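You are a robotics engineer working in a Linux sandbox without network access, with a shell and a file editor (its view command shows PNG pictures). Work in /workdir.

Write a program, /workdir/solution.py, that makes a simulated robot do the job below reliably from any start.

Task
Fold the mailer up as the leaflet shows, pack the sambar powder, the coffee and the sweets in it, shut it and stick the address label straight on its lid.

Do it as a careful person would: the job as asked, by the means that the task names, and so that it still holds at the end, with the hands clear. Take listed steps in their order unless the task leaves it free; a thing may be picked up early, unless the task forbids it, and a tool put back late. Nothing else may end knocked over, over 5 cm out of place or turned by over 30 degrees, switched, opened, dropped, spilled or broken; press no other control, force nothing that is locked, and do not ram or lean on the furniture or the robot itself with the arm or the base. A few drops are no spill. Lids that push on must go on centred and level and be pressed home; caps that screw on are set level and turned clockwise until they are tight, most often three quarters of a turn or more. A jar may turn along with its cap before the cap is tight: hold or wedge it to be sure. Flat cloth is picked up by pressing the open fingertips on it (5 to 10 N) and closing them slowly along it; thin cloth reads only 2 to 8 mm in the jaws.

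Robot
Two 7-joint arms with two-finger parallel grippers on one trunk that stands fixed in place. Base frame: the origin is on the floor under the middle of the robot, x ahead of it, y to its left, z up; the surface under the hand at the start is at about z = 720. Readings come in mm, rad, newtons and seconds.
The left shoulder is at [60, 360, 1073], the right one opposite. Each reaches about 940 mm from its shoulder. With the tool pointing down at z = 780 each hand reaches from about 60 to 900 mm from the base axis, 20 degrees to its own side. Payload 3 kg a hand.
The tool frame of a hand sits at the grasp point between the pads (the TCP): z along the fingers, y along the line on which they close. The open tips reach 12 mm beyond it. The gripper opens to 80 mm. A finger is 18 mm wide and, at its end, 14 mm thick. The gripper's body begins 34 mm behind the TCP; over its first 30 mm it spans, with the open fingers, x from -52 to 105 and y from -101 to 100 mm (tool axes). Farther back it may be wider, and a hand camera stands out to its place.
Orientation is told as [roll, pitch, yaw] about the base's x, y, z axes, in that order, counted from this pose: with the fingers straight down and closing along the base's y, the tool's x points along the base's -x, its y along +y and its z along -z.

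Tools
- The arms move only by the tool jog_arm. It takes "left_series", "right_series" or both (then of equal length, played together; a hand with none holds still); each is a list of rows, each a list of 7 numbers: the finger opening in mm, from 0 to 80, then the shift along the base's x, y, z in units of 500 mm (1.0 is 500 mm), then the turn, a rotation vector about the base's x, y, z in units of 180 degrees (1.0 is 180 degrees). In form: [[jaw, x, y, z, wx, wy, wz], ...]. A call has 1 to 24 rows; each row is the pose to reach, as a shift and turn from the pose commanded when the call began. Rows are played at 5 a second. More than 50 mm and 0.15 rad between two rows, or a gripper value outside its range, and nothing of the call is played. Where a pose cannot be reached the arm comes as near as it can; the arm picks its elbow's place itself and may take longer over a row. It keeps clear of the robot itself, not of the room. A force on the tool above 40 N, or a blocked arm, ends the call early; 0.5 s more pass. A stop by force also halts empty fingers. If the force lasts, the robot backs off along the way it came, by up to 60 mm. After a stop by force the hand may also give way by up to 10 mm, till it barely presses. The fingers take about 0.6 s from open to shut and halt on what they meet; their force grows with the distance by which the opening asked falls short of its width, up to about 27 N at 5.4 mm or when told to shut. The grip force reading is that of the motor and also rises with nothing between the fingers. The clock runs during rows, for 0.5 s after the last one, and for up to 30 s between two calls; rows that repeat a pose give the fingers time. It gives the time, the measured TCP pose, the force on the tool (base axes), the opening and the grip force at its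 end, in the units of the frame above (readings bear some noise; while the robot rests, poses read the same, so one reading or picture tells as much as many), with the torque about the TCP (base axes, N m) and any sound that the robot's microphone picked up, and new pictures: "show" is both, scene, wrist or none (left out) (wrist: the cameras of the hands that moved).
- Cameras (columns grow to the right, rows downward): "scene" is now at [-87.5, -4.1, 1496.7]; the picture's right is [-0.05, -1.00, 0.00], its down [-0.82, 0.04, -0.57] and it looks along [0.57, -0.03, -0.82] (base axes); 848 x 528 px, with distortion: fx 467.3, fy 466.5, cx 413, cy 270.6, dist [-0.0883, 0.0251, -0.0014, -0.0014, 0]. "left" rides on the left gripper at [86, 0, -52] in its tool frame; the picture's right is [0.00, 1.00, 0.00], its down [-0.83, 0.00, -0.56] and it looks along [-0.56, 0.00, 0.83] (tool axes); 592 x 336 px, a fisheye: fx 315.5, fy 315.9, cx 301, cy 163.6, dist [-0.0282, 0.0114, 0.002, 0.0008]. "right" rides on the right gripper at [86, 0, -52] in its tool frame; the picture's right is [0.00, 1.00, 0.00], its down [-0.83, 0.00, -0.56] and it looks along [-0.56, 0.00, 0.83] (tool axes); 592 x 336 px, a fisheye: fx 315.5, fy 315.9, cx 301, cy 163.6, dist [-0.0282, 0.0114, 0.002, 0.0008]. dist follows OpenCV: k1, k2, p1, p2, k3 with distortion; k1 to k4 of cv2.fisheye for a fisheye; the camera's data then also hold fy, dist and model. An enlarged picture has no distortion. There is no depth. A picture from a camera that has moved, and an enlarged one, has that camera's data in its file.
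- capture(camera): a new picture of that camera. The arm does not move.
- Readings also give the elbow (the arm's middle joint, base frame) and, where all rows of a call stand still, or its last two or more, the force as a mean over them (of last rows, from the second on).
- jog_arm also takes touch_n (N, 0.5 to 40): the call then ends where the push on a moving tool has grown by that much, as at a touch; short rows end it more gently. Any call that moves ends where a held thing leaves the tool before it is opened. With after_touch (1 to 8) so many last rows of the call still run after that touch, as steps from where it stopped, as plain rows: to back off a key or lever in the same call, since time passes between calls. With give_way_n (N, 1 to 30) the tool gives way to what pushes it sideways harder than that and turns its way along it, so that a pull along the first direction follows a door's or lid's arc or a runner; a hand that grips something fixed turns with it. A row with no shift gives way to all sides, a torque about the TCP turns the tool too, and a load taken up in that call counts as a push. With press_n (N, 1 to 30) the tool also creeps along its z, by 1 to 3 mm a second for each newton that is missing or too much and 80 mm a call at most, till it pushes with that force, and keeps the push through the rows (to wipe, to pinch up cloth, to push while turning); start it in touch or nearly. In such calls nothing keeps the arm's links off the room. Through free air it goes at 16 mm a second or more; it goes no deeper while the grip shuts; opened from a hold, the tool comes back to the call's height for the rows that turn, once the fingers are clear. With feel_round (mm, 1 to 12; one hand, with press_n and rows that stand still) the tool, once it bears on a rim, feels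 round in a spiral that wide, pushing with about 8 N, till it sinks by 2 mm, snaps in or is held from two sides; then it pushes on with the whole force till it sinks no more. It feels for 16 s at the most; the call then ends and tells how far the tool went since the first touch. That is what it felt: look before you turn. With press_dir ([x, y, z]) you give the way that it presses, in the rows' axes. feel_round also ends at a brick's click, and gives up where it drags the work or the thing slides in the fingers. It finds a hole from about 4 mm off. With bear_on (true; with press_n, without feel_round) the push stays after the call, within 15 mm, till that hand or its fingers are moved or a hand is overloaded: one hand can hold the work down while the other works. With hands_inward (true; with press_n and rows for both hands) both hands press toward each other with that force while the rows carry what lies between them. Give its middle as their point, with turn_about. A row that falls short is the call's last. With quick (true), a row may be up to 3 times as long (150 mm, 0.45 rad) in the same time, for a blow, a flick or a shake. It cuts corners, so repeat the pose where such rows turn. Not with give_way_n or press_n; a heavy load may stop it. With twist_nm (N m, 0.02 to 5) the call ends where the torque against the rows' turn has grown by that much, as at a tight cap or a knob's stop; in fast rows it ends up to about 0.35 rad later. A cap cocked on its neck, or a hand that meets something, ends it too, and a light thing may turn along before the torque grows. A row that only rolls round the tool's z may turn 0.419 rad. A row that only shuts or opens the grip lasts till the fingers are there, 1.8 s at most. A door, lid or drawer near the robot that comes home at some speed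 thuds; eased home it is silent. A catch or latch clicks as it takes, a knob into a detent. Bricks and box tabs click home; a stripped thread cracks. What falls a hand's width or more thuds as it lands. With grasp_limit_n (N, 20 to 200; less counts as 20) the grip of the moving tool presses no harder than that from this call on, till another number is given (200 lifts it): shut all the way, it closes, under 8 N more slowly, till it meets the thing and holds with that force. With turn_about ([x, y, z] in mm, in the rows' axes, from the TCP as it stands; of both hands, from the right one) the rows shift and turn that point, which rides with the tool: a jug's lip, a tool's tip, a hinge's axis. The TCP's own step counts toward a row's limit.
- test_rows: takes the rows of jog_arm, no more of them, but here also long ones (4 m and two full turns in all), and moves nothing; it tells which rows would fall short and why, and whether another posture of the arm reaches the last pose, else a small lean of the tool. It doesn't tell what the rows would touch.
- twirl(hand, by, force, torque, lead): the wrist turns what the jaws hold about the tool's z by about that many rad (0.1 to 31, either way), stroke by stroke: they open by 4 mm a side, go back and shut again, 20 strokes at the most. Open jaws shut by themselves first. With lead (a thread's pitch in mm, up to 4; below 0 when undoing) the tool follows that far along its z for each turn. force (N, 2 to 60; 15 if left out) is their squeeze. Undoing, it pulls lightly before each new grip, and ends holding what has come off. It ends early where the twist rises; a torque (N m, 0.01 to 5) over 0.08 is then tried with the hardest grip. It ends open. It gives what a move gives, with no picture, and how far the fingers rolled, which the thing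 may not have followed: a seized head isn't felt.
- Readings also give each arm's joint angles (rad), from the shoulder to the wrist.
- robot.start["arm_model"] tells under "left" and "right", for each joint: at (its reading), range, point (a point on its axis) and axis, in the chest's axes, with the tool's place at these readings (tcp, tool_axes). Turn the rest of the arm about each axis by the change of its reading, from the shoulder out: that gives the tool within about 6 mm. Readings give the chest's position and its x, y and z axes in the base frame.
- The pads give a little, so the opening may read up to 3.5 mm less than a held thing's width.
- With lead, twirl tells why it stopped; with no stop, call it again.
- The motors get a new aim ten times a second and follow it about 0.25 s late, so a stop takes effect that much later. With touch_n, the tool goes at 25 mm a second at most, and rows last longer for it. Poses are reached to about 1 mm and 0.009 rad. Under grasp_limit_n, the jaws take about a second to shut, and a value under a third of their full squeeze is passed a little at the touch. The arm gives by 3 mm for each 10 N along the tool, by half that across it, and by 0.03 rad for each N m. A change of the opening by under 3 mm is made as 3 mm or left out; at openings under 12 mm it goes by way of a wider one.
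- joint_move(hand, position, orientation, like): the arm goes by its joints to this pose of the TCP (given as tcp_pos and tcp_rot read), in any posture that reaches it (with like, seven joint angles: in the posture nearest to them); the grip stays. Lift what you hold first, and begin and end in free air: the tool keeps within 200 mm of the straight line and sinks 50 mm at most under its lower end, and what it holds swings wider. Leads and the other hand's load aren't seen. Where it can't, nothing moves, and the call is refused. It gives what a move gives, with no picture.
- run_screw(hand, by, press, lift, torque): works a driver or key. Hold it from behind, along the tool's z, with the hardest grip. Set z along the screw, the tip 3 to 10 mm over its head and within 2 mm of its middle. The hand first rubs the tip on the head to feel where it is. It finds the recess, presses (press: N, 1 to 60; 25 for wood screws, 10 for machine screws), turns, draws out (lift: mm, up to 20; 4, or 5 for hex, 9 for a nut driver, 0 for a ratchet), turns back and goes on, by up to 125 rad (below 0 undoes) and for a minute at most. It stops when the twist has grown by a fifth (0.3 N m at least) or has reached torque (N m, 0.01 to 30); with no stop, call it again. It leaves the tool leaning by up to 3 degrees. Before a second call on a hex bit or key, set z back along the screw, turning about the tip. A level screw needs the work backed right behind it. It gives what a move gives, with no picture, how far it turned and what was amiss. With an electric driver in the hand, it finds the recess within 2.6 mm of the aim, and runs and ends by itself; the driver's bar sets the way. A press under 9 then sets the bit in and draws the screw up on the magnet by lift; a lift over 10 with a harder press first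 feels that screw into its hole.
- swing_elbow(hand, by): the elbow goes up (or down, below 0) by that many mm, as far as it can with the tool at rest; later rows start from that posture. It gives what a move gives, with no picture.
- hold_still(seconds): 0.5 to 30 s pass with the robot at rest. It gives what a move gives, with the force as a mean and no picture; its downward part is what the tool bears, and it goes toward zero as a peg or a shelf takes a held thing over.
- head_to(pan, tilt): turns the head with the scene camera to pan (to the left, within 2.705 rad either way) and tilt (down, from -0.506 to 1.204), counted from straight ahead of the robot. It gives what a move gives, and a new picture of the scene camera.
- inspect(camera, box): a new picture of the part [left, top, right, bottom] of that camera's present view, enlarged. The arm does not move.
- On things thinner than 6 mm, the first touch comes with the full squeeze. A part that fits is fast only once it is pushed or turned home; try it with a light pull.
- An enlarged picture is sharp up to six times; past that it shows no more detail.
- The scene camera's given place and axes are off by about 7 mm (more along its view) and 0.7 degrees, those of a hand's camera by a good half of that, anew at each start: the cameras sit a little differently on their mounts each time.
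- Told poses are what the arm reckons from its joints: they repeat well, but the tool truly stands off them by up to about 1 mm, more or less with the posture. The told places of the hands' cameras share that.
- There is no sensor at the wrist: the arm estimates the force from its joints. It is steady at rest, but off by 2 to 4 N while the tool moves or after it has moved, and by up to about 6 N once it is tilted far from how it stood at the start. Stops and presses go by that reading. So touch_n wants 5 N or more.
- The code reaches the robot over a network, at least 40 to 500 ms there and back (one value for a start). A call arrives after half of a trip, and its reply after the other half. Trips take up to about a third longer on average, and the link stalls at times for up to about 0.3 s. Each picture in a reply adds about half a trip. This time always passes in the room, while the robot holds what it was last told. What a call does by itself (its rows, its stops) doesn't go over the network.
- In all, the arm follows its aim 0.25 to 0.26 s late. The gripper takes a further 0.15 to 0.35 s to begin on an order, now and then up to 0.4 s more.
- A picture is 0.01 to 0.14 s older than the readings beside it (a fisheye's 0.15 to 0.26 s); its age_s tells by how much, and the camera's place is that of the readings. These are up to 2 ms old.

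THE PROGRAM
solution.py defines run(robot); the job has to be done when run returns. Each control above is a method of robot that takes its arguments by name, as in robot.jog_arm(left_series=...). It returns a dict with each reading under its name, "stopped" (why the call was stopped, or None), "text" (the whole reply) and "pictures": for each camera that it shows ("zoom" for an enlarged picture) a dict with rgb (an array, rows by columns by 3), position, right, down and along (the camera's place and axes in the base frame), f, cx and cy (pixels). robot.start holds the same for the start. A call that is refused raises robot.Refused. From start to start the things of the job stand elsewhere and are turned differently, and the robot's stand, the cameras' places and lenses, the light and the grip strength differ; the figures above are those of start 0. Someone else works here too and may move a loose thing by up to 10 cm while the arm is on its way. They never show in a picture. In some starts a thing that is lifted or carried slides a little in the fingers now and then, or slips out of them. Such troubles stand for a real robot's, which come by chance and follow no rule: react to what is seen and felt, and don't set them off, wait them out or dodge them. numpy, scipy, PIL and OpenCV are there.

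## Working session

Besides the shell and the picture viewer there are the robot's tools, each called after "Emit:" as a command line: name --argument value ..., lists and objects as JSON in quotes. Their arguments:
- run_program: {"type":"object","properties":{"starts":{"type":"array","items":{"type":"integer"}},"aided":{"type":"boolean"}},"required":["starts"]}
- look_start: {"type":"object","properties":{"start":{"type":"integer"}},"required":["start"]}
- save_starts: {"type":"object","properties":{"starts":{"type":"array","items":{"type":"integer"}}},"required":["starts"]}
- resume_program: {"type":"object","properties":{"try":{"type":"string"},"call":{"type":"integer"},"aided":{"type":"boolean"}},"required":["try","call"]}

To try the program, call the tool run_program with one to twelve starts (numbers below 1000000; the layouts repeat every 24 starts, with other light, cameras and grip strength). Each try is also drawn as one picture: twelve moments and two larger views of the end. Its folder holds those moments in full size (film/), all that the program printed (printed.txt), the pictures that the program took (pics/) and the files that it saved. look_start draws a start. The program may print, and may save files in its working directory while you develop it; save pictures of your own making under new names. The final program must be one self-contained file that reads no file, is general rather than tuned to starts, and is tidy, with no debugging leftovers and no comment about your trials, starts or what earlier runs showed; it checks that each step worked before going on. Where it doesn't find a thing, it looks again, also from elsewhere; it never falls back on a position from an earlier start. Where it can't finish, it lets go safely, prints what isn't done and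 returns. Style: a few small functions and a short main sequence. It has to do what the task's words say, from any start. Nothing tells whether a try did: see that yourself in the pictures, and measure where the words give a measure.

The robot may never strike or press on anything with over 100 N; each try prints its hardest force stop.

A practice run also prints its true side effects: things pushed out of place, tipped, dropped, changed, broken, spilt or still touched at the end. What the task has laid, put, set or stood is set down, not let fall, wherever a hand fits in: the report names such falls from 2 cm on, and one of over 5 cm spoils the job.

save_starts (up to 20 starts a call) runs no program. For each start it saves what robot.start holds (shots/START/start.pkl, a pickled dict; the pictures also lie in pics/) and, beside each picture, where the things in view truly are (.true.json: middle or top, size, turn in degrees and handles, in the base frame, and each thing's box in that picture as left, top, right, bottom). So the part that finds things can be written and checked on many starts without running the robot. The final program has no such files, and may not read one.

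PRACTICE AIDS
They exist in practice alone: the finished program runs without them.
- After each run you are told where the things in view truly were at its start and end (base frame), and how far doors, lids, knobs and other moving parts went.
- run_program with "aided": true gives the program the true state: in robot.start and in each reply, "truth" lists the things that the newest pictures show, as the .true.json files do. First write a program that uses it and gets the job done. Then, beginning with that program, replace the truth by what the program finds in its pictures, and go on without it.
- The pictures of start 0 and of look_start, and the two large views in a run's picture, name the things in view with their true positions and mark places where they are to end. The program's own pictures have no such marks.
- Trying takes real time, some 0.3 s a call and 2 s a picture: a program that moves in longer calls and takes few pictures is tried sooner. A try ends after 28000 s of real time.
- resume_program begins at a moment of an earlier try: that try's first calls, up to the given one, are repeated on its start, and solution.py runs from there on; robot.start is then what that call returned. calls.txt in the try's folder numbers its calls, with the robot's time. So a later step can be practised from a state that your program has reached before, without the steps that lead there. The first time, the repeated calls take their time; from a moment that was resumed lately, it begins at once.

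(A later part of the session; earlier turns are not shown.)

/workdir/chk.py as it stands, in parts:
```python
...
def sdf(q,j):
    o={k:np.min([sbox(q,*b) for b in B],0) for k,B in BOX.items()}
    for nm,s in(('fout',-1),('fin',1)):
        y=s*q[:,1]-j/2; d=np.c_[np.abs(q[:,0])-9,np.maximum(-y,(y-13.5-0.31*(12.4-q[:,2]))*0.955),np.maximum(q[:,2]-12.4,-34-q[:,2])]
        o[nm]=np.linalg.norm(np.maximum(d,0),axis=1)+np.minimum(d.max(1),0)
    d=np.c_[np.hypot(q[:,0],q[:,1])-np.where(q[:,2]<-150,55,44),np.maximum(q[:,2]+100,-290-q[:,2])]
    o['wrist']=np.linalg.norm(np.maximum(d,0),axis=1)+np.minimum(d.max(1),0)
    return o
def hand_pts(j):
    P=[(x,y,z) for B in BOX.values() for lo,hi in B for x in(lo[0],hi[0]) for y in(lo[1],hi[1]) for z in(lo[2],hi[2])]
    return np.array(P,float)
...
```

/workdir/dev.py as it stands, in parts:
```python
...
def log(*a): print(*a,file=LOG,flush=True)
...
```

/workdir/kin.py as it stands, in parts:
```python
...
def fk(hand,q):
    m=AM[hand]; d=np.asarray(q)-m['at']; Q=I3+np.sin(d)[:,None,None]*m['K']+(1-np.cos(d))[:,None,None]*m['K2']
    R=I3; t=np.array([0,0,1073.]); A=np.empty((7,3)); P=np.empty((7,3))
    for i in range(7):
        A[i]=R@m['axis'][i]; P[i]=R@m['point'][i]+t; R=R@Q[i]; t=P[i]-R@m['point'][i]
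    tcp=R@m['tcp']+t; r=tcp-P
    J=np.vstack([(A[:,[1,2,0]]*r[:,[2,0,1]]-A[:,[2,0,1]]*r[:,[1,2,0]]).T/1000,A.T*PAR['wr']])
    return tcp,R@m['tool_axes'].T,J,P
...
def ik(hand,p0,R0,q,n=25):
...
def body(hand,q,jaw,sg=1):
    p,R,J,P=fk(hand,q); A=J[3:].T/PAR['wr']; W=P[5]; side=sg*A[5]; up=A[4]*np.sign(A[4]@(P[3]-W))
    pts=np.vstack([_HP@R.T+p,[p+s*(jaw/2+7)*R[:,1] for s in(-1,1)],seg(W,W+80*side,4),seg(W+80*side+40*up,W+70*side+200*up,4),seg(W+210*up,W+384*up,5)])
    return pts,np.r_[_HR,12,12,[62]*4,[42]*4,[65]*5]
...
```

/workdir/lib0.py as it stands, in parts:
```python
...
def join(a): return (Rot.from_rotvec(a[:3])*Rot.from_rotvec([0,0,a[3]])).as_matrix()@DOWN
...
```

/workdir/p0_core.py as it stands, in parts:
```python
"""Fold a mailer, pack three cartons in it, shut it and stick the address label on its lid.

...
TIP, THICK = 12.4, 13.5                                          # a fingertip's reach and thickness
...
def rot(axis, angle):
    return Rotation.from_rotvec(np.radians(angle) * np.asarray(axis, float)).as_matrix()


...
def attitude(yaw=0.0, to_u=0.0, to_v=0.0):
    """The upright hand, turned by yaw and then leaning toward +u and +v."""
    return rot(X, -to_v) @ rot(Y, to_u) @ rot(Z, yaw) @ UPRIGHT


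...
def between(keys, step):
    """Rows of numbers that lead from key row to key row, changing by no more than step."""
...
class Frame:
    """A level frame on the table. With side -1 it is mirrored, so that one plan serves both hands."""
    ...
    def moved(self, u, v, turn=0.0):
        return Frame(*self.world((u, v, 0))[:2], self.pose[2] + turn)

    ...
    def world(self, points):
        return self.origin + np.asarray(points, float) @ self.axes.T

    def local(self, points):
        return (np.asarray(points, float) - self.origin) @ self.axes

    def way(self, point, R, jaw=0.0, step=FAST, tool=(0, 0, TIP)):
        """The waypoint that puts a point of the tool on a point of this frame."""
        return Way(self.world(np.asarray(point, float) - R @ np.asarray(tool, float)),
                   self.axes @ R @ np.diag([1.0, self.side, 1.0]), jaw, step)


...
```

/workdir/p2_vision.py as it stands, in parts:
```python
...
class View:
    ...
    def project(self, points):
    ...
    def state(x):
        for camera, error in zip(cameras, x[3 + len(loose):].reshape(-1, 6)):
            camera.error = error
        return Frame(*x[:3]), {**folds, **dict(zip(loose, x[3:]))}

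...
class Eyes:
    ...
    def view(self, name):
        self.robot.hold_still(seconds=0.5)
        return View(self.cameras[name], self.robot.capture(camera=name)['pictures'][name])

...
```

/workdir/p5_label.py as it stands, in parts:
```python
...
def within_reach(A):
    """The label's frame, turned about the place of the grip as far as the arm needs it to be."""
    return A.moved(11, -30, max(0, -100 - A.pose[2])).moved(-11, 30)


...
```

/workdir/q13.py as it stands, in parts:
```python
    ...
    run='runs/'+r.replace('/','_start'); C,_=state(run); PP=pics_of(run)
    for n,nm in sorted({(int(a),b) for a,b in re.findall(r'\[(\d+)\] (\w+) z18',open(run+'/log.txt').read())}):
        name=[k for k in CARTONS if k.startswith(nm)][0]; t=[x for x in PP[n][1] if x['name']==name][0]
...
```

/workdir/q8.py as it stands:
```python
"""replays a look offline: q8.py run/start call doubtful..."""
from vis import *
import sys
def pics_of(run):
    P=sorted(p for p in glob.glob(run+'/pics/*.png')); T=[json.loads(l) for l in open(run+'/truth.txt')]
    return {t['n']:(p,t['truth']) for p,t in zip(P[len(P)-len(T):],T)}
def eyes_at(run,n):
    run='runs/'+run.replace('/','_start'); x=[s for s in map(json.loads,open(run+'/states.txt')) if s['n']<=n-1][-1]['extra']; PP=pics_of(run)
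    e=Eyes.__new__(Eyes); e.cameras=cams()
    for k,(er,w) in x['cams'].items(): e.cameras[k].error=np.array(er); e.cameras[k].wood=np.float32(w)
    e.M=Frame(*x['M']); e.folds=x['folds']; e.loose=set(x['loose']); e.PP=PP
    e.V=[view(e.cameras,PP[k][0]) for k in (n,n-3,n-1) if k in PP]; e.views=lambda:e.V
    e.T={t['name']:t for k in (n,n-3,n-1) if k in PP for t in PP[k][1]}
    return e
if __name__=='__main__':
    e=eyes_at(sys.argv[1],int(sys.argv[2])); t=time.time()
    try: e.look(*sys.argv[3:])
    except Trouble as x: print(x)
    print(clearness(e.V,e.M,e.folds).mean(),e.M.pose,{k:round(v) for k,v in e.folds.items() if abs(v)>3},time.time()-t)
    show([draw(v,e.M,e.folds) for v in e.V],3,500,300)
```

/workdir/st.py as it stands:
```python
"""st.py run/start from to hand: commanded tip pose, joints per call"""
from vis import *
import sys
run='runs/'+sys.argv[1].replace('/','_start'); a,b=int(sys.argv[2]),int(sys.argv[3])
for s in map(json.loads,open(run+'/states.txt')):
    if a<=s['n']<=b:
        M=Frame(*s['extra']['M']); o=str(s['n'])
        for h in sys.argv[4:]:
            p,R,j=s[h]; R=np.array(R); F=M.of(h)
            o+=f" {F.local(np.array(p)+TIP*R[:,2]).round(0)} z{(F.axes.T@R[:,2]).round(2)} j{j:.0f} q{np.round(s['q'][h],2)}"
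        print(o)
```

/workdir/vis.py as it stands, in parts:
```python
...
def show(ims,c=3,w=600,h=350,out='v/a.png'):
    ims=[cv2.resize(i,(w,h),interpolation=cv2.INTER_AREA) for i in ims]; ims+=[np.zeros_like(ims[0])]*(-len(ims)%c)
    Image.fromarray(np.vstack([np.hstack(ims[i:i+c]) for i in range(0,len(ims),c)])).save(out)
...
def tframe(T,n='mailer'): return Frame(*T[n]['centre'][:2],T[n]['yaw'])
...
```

```bash
cd /workdir && cat kin.py
```

```text
"""kinematic stand-in for the robot: min-norm IK along the rows"""
import vis
from vis import *
import pickle
ST=pickle.load(open('/workdir/shots/5/start.pkl','rb')); AM={h:{k:np.array(v,float) for k,v in m.items()} for h,m in ST['arm_model'].items() if h in SIDE}
I3=np.eye(3)
def skew(a): return np.array([[0,-a[2],a[1]],[a[2],0,-a[0]],[-a[1],a[0],0]])
for m in AM.values():
    m['axis']/=np.linalg.norm(m['axis'],axis=1,keepdims=True); m['K']=np.array([skew(a) for a in m['axis']]); m['K2']=m['K']@m['K']
def fk(hand,q):
    m=AM[hand]; d=np.asarray(q)-m['at']; Q=I3+np.sin(d)[:,None,None]*m['K']+(1-np.cos(d))[:,None,None]*m['K2']
    R=I3; t=np.array([0,0,1073.]); A=np.empty((7,3)); P=np.empty((7,3))
    for i in range(7):
        A[i]=R@m['axis'][i]; P[i]=R@m['point'][i]+t; R=R@Q[i]; t=P[i]-R@m['point'][i]
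    tcp=R@m['tcp']+t; r=tcp-P
    J=np.vstack([(A[:,[1,2,0]]*r[:,[2,0,1]]-A[:,[2,0,1]]*r[:,[1,2,0]]).T/1000,A.T*PAR['wr']])
    return tcp,R@m['tool_axes'].T,J,P
PAR=dict(wr=0.3,lam=1e-4,k=0.0,W=np.ones(7))
def ik(hand,p0,R0,q,n=25):
    rg=AM[hand]['range']; q=np.array(q,float)
    for i in range(n):
        p,R,J,P=fk(hand,q); D=R0@R.T; e=np.r_[(p0-p)/1000,PAR['wr']*0.5*np.array([D[2,1]-D[1,2],D[0,2]-D[2,0],D[1,0]-D[0,1]])]
        if np.linalg.norm(e)<2e-4: break
        W=PAR['W'].copy()
        for _ in range(2):
            dq=W*(J.T@np.linalg.solve((J*W)@J.T+PAR['lam']*np.eye(6),e)); out=((q<=rg[:,0])&(dq<0))|((q>=rg[:,1])&(dq>0))
            if not out.any(): break
            W[out]=0
        q=np.clip(q+dq*min(1,0.1/np.abs(dq).max()),rg[:,0],rg[:,1])
    return q,np.linalg.norm(e)*1000,P
class Bot:
    class Refused(Exception): pass
    def __init__(s,st):
        s.start=ST; s.r=dict(ST); s.r['text']='click'; s.t=0; s.held=2.7; s.n=st['n']; s.q={h:np.array(st['q'][h]) for h in SIDE}; s.rows=[]; s.calls={}; s.swings=[]
        s.arms=Arms(s); s.arms.at={h:Way(np.array(st[h][0]),np.array(st[h][1]),st[h][2],FAST) for h in SIDE}; s.w=dict(s.arms.at); s.P={h:fk(h,s.q[h])[3] for h in SIDE}
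    def out(s):
        s.r=dict(s.r); s.r['t']=s.t; s.n+=1; s.calls[s.n]=dict(s.q)
        for h in SIDE: s.r[h+'_elbow']=s.P[h][3]; s.r[h+'_joint angles']=s.q[h]
        return s.r
    def jog_arm(s,**kw):
        if 'grasp_limit_n' in kw: s.held=43.5 if kw['grasp_limit_n']==20 else 2.7
        H=[h for h in SIDE if h+'_series' in kw]; at=dict(s.w); n=len(kw[H[0]+'_series'])
        import sys; f=sys._getframe(1)
        while f.f_code.co_name in('play','move','move_both','move_carton'): f=f.f_back
        if f.f_code.co_name.startswith('hold_'): s.held=10 if 'side' in f.f_code.co_name else 2.7
        for i in range(n):
            for h in H:
                a=np.array(kw[h+'_series'][i]); w=s.w[h]=Way(at[h].p+500*a[1:4],Rotation.from_rotvec(a[4:]*np.pi).as_matrix()@at[h].R,a[0],0)
                q0=s.q[h]; s.q[h],e,s.P[h]=ik(h,w.p,w.R,q0); s.r[h+'_finger_gap']=max(s.held,a[0])
                s.rows.append(dict(step=f.f_code.co_name,n=s.n+1,hand=h,q=s.q[h],dq=np.abs(s.q[h]-q0).max(),e=e,P=dict(s.P),w=dict(s.w),Q=dict(s.q),**({'M':s.eyes.M} if hasattr(s,'eyes') else {})))
        s.t+=n*0.2+0.7; return s.out()
    def hold_still(s,seconds): s.t+=seconds; return s.out()
    def capture(s,**kw): s.t+=0.2; return s.out()
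    def inspect(s,**kw): r=s.capture(); r['pictures']['zoom']=r['pictures']['scene']; return r
    def slide(s,h,score,n=150):
        for _ in range(n):
            N=np.linalg.svd(fk(h,s.q[h])[2])[2][-1]; C=[ik(h,s.w[h].p,s.w[h].R,s.q[h]+d*N) for d in(0,0.05,-0.05)]
            k=min(range(3),key=lambda k:score(C[k][0],C[k][2]))
            if k==0: break
            s.q[h],_,s.P[h]=C[k]
    def swing_elbow(s,hand,by):
        z=s.P[hand][3][2]+by; s.slide(hand,lambda q,P:abs(P[3][2]-z)); s.t+=2; return s.out()
    def joint_move(s,hand,position,orientation,like):
        w=s.w[hand]=Way(np.array(position),Rotation.from_euler('xyz',orientation).as_matrix()@DOWN,0,0)
        q0=s.q[hand]; s.q[hand],e,s.P[hand]=ik(hand,w.p,w.R,like,100); s.slide(hand,lambda q,P:np.linalg.norm(q-like)); s.t+=1+np.abs(q0-s.q[hand]).max()
        if hasattr(s,'eyes'):
            for q in np.linspace(q0,s.q[hand],9):
                B,r=body(hand,q,0,SIDE[hand]); B=s.eyes.M.of(hand).local(B); near=(B[:,1]>-10-r)&(B[:,1]<90+r)&(B[:,2]-r<245)
                s.swings.append((min((B[:,2]-r).min()-80,np.min(np.r_[99,(B[:,0]-r-np.where(B[:,2]-r<165,143,90))[near]])),s.n,hand))
        return s.out()
class FakeEyes(Eyes):
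    S=None
    def __init__(s,bot,x,room):
        n=bot.n; Eyes.__init__(s,bot); bot.n=n; s.M=Frame(*x['M']); s.folds=dict(x['folds']); s.room=room; bot.eyes=s
    def view(s,name): s.robot.n+=2; return getattr(s,'scene',None) or View(s.cameras[name],ST['pictures'][name])
    def look(s,*a):
        s.robot.t+=3; s.robot.n+=5
        if s.S and s.robot.n in s.S: s.M=Frame(*s.S[s.robot.n]['extra']['M'])
        return s.M
def states(run): return {s['n']:s for s in map(json.loads,open(run+'/states.txt'))}
def seg(a,b,n): return np.linspace(a,b,n)
_HP=np.array([(0,y,-55) for y in np.linspace(-80,80,7)]+[(0,y,-78) for y in np.linspace(-65,65,5)]+[(-36,0,-62),(91,0,-67),(55,0,-70)]+[(0,0,z) for z in(-120,-150,-180,-210,-240)],float)
_HR=np.r_[[22]*7,[31]*5,19,20,12,44,44,45,45,45]
NAMES=['palm']*12+['block','cam','cam']+['l7']*5+['fing']*2+['l6']*4+['bulge']*4+['fore']*5
def body(hand,q,jaw,sg=1):
    p,R,J,P=fk(hand,q); A=J[3:].T/PAR['wr']; W=P[5]; side=sg*A[5]; up=A[4]*np.sign(A[4]@(P[3]-W))
    pts=np.vstack([_HP@R.T+p,[p+s*(jaw/2+7)*R[:,1] for s in(-1,1)],seg(W,W+80*side,4),seg(W+80*side+40*up,W+70*side+200*up,4),seg(W+210*up,W+384*up,5)])
    return pts,np.r_[_HR,12,12,[62]*4,[42]*4,[65]*5]
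def apart(q,jaws,sg=1):
    (a,ra),(b,rb)=(body(h,q[h],jaws[h],sg*SIDE[h]) for h in SIDE); D=np.linalg.norm(a[:,None]-b,axis=2)-ra[:,None]-rb; i,j=np.unravel_index(D.argmin(),D.shape)
    return D.min(),NAMES[i],NAMES[j]
_UP=np.isin(list(PANELS),carried_by('lid'))[MARKS[:,0].astype(int)]
def lid_cloud(angles): return np.vstack([placed(Frame(0,0,0),panel_poses({'back':a}),MARKS[_UP][::2])[0]-[0,0,720] for a in angles])
SWEEP,STAND=lid_cloud(range(70,147,4)),lid_cloud((70,80,90,97))
def flags(rows,wall=520,gap=0,M=None):
    F={}
    def flag(r,tag,v,worse=max):
        k=r['step']+'.'+r['hand'][0]+':'+tag; F[k]=worse(F.get(k,v),v)
    for r in rows:
        q=r['q']; rg=AM[r['hand']]['range']
        if q[3]>2.97: flag(r,'near',q[3])
        if q[3]<0.75: flag(r,'far',q[3],min)
        for j in(0,2,4):
            if q[j]>rg[j,1]-0.1 or q[j]<rg[j,0]+0.1: flag(r,f'q{j+1}',abs(q[j]))
        if r['dq']>0.5: flag(r,'dq',r['dq'])
        if np.linalg.norm(r['w']['left'].p-r['w']['right'].p)<400:
            a,i,j=apart(r['Q'],{h:r['w'][h].jaw for h in SIDE})
            if a<gap-4*(i[0]+j[0] in('pp','bc','cb')): flag(r,f'{i}-{j}',a,min)
        if r['hand']=='left' and r['P']['left'][3][1]>max(wall,r['w']['left'].p[1]+40): flag(r,'wall',r['P']['left'][3][1])
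        if r['P'][r['hand']][3][2]<960: flag(r,'elz',r['P'][r['hand']][3][2],min)
        if M and r['step'] not in('drag','place_blank','fold_front','pry_front','crease_front','lift_back','shut_lid','stick_label','label','peel_label') and not(r['step']=='seek' and r['hand']=='right'):
            sw=r['step'] in('swing_back','crease_back'); h='left' if sw else r['hand']; B,rr=body(h,r['Q'][h],0,SIDE[h]); k=np.r_[17:20,22:len(B)]
            d=(np.linalg.norm(r.get('M',M).local(B[k])[:,None]-(SWEEP if sw else STAND),axis=2)-rr[k,None]).min()
            if d<10: flag(r,'lid-arm',d,min)
        if r['e']>2: flag(r,'ERR',r['e']); break
    return F
def fresh(ways,likes):
    st={'n':0,'q':likes,**{h:[w.p,w.R,w.jaw] for h,w in ways.items()}}; b=Bot(st)
    for h,w in ways.items(): b.joint_move(h,w.p,Rotation.from_matrix(w.R@DOWN).as_euler('xyz'),np.array(likes[h],float))
    b.swing_elbow_=b.swing_elbow; b.arms.reply=b.r
    return b
def summary(Fs):
    K={}
    for F in Fs:
        for k,v in F.items(): K.setdefault(k,[]).append(v)
    return f'{sum(map(bool,Fs))}/{len(Fs)} '+' '.join(f'{k}x{len(v)}({max(v,key=abs):.3g})' for k,v in sorted(K.items(),key=lambda kv:-len(kv[1]))[:6])
OUT=ELBOW_OUT; UP=[0.3,0,0,2.6,0.5,0.6,0]; IN=[1.3,0.4,-1.1,2.6,1.2,0.8,-0.8]; HALF=ELBOW_ASIDE
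rng=np.random.default_rng(1)
POSES=[Frame(*p) for p in rng.uniform((430,-130,-112),(520,130,-75),(16,3))]
```

```bash
cd /workdir && export OMP_NUM_THREADS=1; cat > q15.py <<'E'
from q8 import *
import re
ims=[]
for r in ('083/27','084/25','084/31'):
    run='runs/'+r.replace('/','_start'); C,_=state(run); PP=pics_of(run)
    N=[int(a) for a in re.findall(r'\[(\d+)\] addres z75',open(run+'/log.txt').read())]
    for n in N[-2:]:
        T={x['name']:x for x in PP[n][1]}; A=tframe(T,'address label'); v=view(C,PP[n][0]); im=v.picture['rgb'].copy()
        if 'label feeder' in T: print({k:T['label feeder'][k] for k in T['label feeder'] if k!='box'},A.local(T['label feeder']['centre']))
        for z in (0,75): cv2.polylines(im,[np.int32(v.project(A.world(between([(-60,-18,z),(60,-18,z),(60,100,z),(-60,100,z),(-60,-18,z)],10))))],True,(0,255,255),1)
        ims.append(np.uint8(255*(im/255)**0.6))
show(ims,2,700,400)
E
python3 q15.py | cut -c1-300 | head -2
```

```text
{'name': 'label feeder', 'centre': [373.0, -196.0, 757.0], 'size': [120.0, 118.0, 75.0], 'yaw': -119.0, 'tilt': 0, 'foot_top_z': [720.0, 795.0]} [ 0.52 40.31 37.  ]
{'name': 'label feeder', 'centre': [571.0, -433.0, 757.0], 'size': [120.0, 118.0, 75.0], 'yaw': -75.0, 'tilt': 0, 'foot_top_z': [720.0, 795.0]} [ 0.69 41.23 37.  ]
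```

View /workdir/v/a.png

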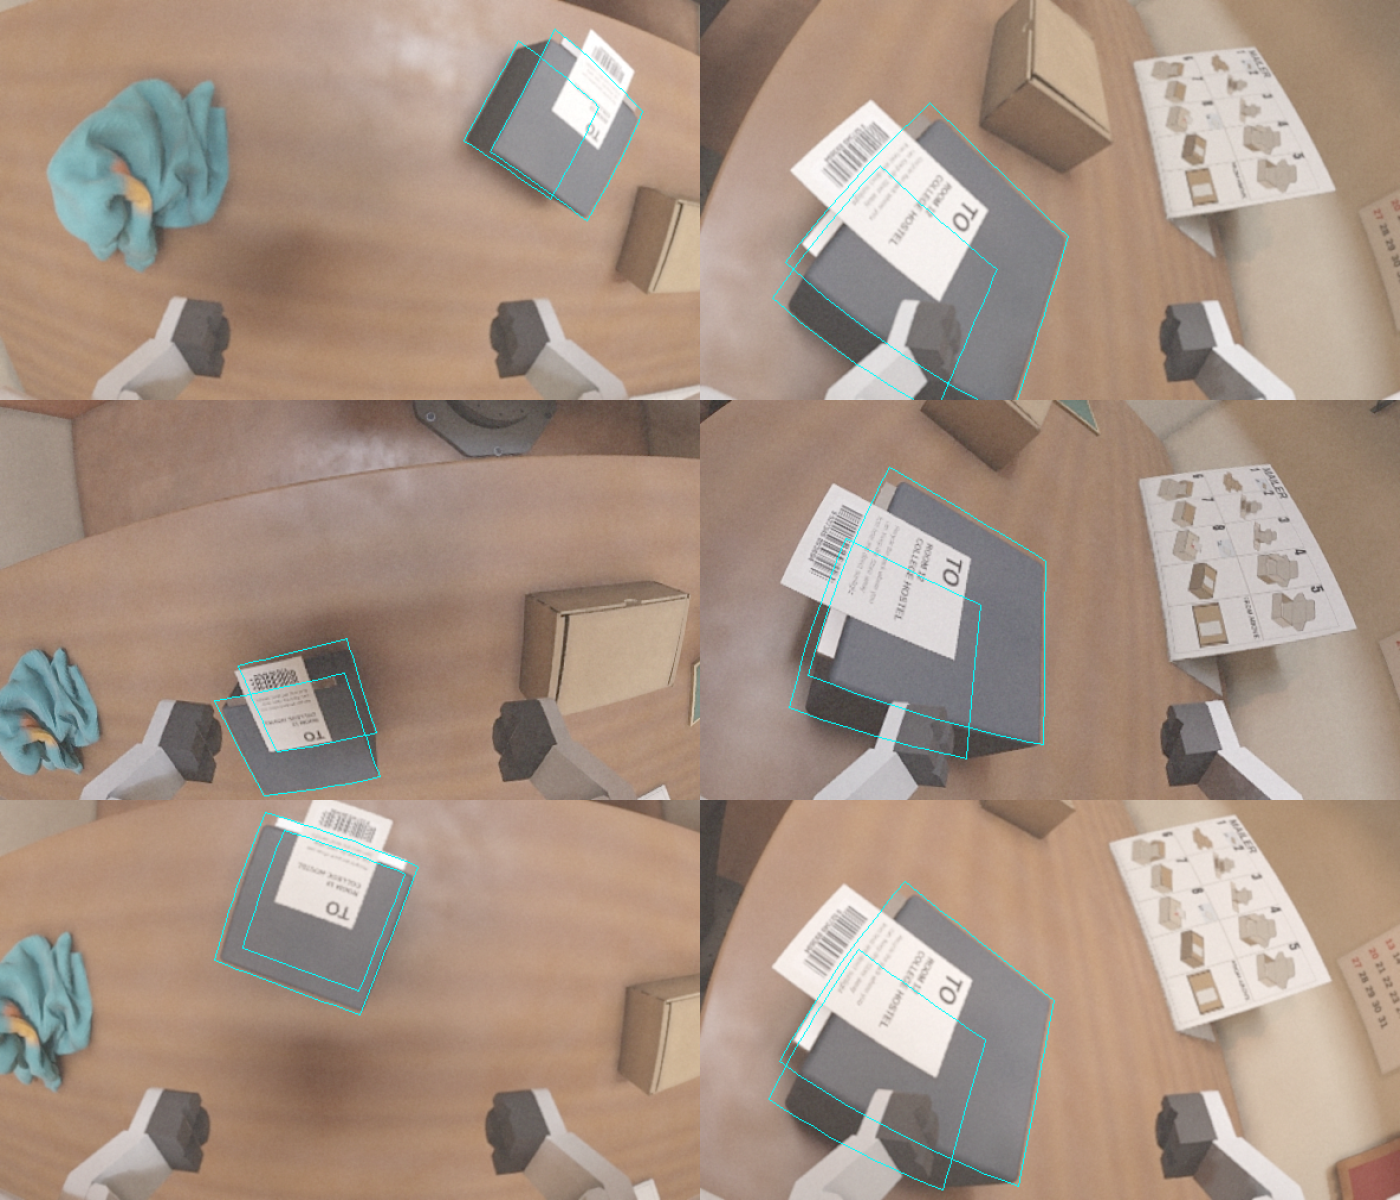

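```bash
cd /workdir && export OMP_NUM_THREADS=1; cat > k8.py <<'E'
from kin import *
import chk
FE=np.array([(u,v,z) for u in np.arange(-60,61,3) for v in np.arange(-10,101,3) for z in np.arange(0,76,3) if u>55 or v<-8 or z>73]+[(u,-18,z) for u in range(-50,51,3) for z in (66,70,74)],float)
def grip(F,u,v,z,jaw,slope,lean): return F.way((u,v,z),rot(X,90-slope)@attitude(-90,lean),jaw,5,(9,-jaw/2,TIP))
L=Frame(338,-176,-120)
for turn,slope,lean,jaw,z0 in ((0,45,70,60,66),(11,45,70,60,66),(20,45,70,60,66),(30,45,70,60,66),(20,45,80,60,66),(10,45,85,60,66),(20,45,85,78,66),(30,45,70,78,66),(20,30,70,78,66),(30,30,65,78,66),(35,30,60,78,66),(40,20,55,78,66),(30,20,60,78,66)):
    A=L.moved(11,-30,turn).moved(-11,30); o=''
    w=grip(A,11,-32,z0,jaw,slope,lean); d=chk.sdf((L.world(FE)-w.p)@w.R,jaw)
    H=chk.hand_pts(jaw)@w.R.T+w.p
    o+=' '.join(f'{k}{v.min():.0f}' for k,v in d.items() if v.min()<12)+f' zmin{H[:,2].min()-720:.0f}'
    for p in ((52,-32,z0,jaw),(11,-27,112,0)):
        w=grip(A,*p,slope,lean); q,e,P=ik('right',w.p,w.R,[-0.95,0.52,0.61,2.92,1.73,1.05,-1.08],100); o+=f' | W{P[5].round()} q4={q[3]:.2f}'
    print(turn,slope,lean,jaw,o)
for L in [(356,-292,-71),(337,-394,-111),(441,-204,-112),(451,-233,-107)]:
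    A=within_reach(Frame(*L)); o=''
    for p in ((52,-32,66,60),(11,-27,112,0)):
        w=grip(A,*p,45,70); q,e,P=ik('right',w.p,w.R,[-0.3,0.3,0.2,2.8,1.73,1.05,-1.08],100); o+=f' | W{P[5].round()} q4={q[3]:.2f}'
    print(L,o)
q=np.array([-0.51,0.28,0.28,3.,1.8,1.28,-0.95]); print(fk('right',q)[3].round()); print(body('right',q,60)[0][22:].round())
E
python3 k8.py
```

```text
0 45 70 60 palm3 fout10 zmin7 | W[ 206. -397.  923.] q4=3.04 | W[ 221. -366.  935.] q4=3.04
11 45 70 60 palm-2 block11 fout5 zmin7 | W[ 238. -400.  933.] q4=2.98 | W[ 238. -358.  957.] q4=3.04
20 45 70 60 palm-6 block1 fout0 zmin7 | W[ 265. -403.  937.] q4=2.92 | W[ 256. -360.  961.] q4=3.00
30 45 70 60 palm-10 block-9 fout-5 zmin7 | W[ 295. -403.  939.] q4=2.85 | W[ 280. -363.  964.] q4=2.94
20 45 80 60 palm-10 block-6 fout0 zmin-3 | W[ 281. -420.  913.] q4=2.83 | W[ 274. -378.  938.] q4=2.91
10 45 85 60 palm-7 block1 fout4 zmin-8 | W[ 256. -426.  898.] q4=2.86 | W[ 257. -383.  922.] q4=2.92
20 45 85 78 palm-13 block-12 fout-1 zmin-2 | W[ 293. -428.  908.] q4=2.79 | W[ 283. -385.  925.] q4=2.86
30 45 70 78 palm-10 block-10 fout-5 zmin13 | W[ 299. -403.  946.] q4=2.85 | W[ 280. -363.  964.] q4=2.94
20 30 70 78 palm-4 block5 fout0 zmin6 | W[ 252. -409.  936.] q4=2.95 | W[ 249. -368.  947.] q4=2.99
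30 30 65 78 palm-6 block-1 fout-3 zmin9 | W[ 273. -404.  946.] q4=2.92 | W[ 263. -364.  958.] q4=2.97
35 30 60 78 palm-6 block-0 fout-5 zmin11 | W[ 278. -396.  955.] q4=2.92 | W[ 263. -358.  966.] q4=2.98
40 20 55 78 palm-5 block7 fout-5 zmin8 | W[ 270. -402.  948.] q4=2.93 | W[ 259. -365.  956.] q4=2.98
30 20 60 78 palm-3 block8 fout-2 zmin7 | W[ 251. -405.  941.] q4=2.96 | W[ 246. -367.  948.] q4=3.00
(356, -292, -71)  | W[ 375. -538.  939.] q4=2.49 | W[ 347. -504.  964.] q4=2.64
(337, -394, -111)  | W[ 243. -616.  940.] q4=2.63 | W[ 234. -572.  964.] q4=2.78
(441, -204, -112)  | W[ 348. -425.  940.] q4=2.69 | W[ 337. -382.  964.] q4=2.77
(451, -233, -107)  | W[ 354. -456.  940.] q4=2.65 | W[ 344. -412.  964.] q4=2.74
[[  60. -360. 1073.]
 [  60. -360. 1073.]
 [ 136. -403. 1377.]
 [ 214. -420. 1355.]
 [ 253. -399.  965.]
 [ 253. -399.  965.]
 [ 275. -318.  854.]]
[[ 253. -399.  965.]
 [ 276. -410.  961.]
 [ 300. -422.  957.]
 [ 324. -434.  953.]
 [ 328. -438.  993.]
 [ 331. -442. 1046.]
 [ 333. -446. 1099.]
 [ 336. -450. 1152.]
 [ 275. -420. 1172.]
 [ 280. -425. 1215.]
 [ 284. -430. 1258.]
 [ 289. -434. 1301.]
 [ 293. -439. 1344.]]
```

```bash
cd /workdir && export OMP_NUM_THREADS=1; cat > jumps.py <<'E'
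import glob,json,sys,numpy as np
for d in sorted(x for a in sys.argv[1:] for x in glob.glob(f'runs/{a}*')):
    last={}; o=''
    for l in open(d+'/truth.txt'):
        r=json.loads(l)
        for t in r['truth']:
            if 'now' in t or t['name'] in('mailer inside',) or 'centre' not in t: continue
            p=np.r_[t['centre'],t['yaw']]; q=last.get(t['name'],p); last[t['name']]=p
            D=np.abs(p-q)[:3].max()
            if D>4 and (t['name']!='mailer' or r['n']<34) and not (t['name'] in('sambar powder','coffee','sweets') and D>150) and not(t['name']=='address label' and p[2]!=795): o+=f" [{r['n']}]{t['name'][:8]}{(p-q).astype(int)}"
    print(d[5:],o)
E
python3 jumps.py 069 07 083 084 | cut -c1-200
```

```text
069_start24 
069_start25 
069_start26 
069_start27 
069_start28 
069_start29 
069_start30 
069_start31 
069_start32 
069_start33 
069_start34 
069_start35 
070_start24 
070_start26 
070_start27 
070_start29 
071_start24 
071_start26 
071_start27 
071_start29 
072_start27 
073_start29 
074_start29 
075_start26  [452]sambar p[9 0 0 0] [452]sweets[ 9  1  0 -1] [477]sambar p[6 1 0 0] [477]sweets[6 0 0 0]
076_start26  [453]sambar p[ 9 -1  0  0] [453]sweets[9 0 0 0] [513]sambar p[-7  0  0  0] [513]sweets[-6  0  0  0]
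077_start26  [453]sambar p[ 7  0  0 -1] [453]sweets[7 0 0 0]
078_start24 
078_start27 
078_start29 
078_start32 
079_start29 
083_start24  [435]sambar p[11  0  0  0] [435]coffee[10  0  0  0] [435]sweets[11  1  0  0]
083_start27  [462]sambar p[10 -2  0  0] [462]coffee[11 -2  0  0] [462]sweets[11 -2  0 -1]
083_start29 
083_start32 
084_start25  [454]sambar p[11  1  0  0] [454]coffee[10  1  0  0] [454]sweets[10  1  0  0]
084_start28  [494]sambar p[11  1  0  0] [494]coffee[11  0  0 -1] [494]sweets[11  1  0  0]
084_start30  [448]sambar p[11  0  0  0] [448]coffee[11  0  0 -1] [448]sweets[11  0  0 -1]
084_start31  [472]sambar p[ 8 -1  0  0] [472]coffee[ 8 -1  0  0] [472]sweets[ 8 -1  0  0] [495]sambar p[ -16    2    0 -349] [495]coffee[ -28   -2    0 -350] [495]sweets[ -23    1    0 -351]
```

```bash
cd /workdir && for s in 31 30; do ./lg 084_start$s | sed -n '/## 11/,$p' | cut -c1-150; done; python3 st.py 084/31 484 493 right;  python3 st.py 084/30 460 469 right
```

```text
## 11 fold the tuck flap @454
[464] l,t t=763 Q0.80 M(490 42 -92)
[475] ?t t=794 Q0.76 M(502 41 -92) t=45
## 12 shut the lid @475
[485] l,t t=804 Q0.77 M(501 41 -92)
[498] ?l t=843 Q0.84 M(487 39 -83) l=91 t=90
## 13 peel the label off @498
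[508]  t=855 Q0.81 M(487 38 -83)
   [511] addres z75 0.89 err(0.5 0.0 -0.5) top76
   [514] addres z75 0.94 err(1.5 0.0 -1.0) top76
   [520] addres z200 0.72 err(4.9 -37.1 8.8) top211
## 14 stick the label on @520
   [522] addres z200 0.72 err(6.2 -37.1 9.3) top211
[527]  t=889 Q0.81 M(487 39 -83)
[547] ?l t=958 Q0.92 M(488 39 -83)
   [548] addres z70 0.93 err(0.4 1.1 0.2) top72
## 11 fold the tuck flap @431
[441] l,t t=715 Q0.88 M(490 -19 -90)
[451] ?t t=745 Q0.84 M(503 -19 -90) t=44
## 12 shut the lid @451
[461] l,t t=756 Q0.85 M(503 -19 -90)
[474] ?l t=794 Q0.82 M(501 -19 -91) l=90 t=94
## 13 peel the label off @474
[484]  t=805 Q0.80 M(501 -20 -91)
   [487] addres z75 0.90 err(0.5 0.2 -0.5) top76
   [490] addres z75 0.94 err(1.5 -0.8 -0.5) top76
   [496] addres z200 0.77 err(-0.4 -35.5 -0.8) top208
## 14 stick the label on @496
   [498] addres z200 0.77 err(-0.9 -35.5 -0.8) top208
[503]  t=835 Q0.85 M(501 -19 -90)
[523] ?l t=904 Q0.93 M(502 -19 -90)
   [524] addres z70 0.93 err(0.7 -0.9 -0.3) top72
484 [230. -30. 170.] z[-0.37 -0.19 -0.91] j0 q[-1.3   0.74  1.47  2.54 -0.49  0.71  0.67]
485 [230. -30. 170.] z[-0.38 -0.19 -0.91] j0 q[-1.3   0.74  1.47  2.54 -0.49  0.71  0.67]
486 [  0.  51. 222.] z[-0.   -0.71 -0.7 ] j80 q[-0.03  1.3   1.26  0.99 -0.52  1.94 -0.55]
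487 [  0.  34. 129.] z[ 0.   -0.63 -0.77] j80 q[-0.14  1.33  1.22  1.28 -0.63  1.66 -0.54]
488 [  0.  -8. 104.] z[-0.   -0.02 -1.  ] j61 q[-0.33  1.04  1.18  1.97 -1.14  1.05 -0.12]
489 [  0. -15.  83.] z[-0.    0.29 -0.96] j61 q[-0.26  0.92  1.08  2.1  -1.5   0.91  0.21]
490 [ -0. -24.  75.] z[-0.   -0.1  -0.99] j70 q[-0.31  1.09  1.14  1.96 -1.11  1.04 -0.15]
491 [ -0. -24.  75.] z[-0.   -0.1  -0.99] j70 q[-0.3   1.09  1.14  1.96 -1.11  1.04 -0.15]
492 [192. -29. 170.] z[-0.31 -0.18 -0.93] j12 q[-1.18  0.87  1.46  2.47 -0.74  0.8   0.66]
493 [230. -30. 170.] z[-0.37 -0.19 -0.91] j0 q[-1.32  0.87  1.48  2.52 -0.67  0.78  0.79]
460 [230. -30. 170.] z[-0.37 -0.19 -0.91] j0 q[-1.45  0.76  1.48  2.52 -0.5   0.81  0.53]
461 [230. -30. 170.] z[-0.37 -0.19 -0.91] j0 q[-1.45  0.76  1.48  2.52 -0.5   0.81  0.53]
462 [  0.  51. 222.] z[ 0.   -0.71 -0.7 ] j80 q[-0.21  1.25  1.28  1.18 -0.52  1.92 -0.6 ]
463 [  0.  34. 129.] z[-0.   -0.63 -0.77] j80 q[-0.3   1.29  1.23  1.43 -0.65  1.66 -0.59]
464 [  0.  -8. 104.] z[-0.   -0.02 -1.  ] j61 q[-0.52  1.03  1.24  2.1  -1.19  1.05 -0.18]
465 [  0. -15.  83.] z[-0.    0.29 -0.96] j61 q[-0.46  0.9   1.13  2.24 -1.57  0.88  0.17]
466 [ -0. -24.  75.] z[-0.   -0.1  -0.99] j70 q[-0.49  1.07  1.19  2.09 -1.16  1.03 -0.2 ]
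467 [ -0. -24.  75.] z[-0.   -0.1  -0.99] j70 q[-0.49  1.07  1.19  2.09 -1.17  1.03 -0.2 ]
468 [192. -29. 170.] z[-0.31 -0.18 -0.93] j12 q[-1.34  0.91  1.49  2.49 -0.75  0.88  0.53]
469 [230. -30. 170.] z[-0.37 -0.19 -0.91] j0 q[-1.46  0.91  1.49  2.51 -0.68  0.88  0.66]
```

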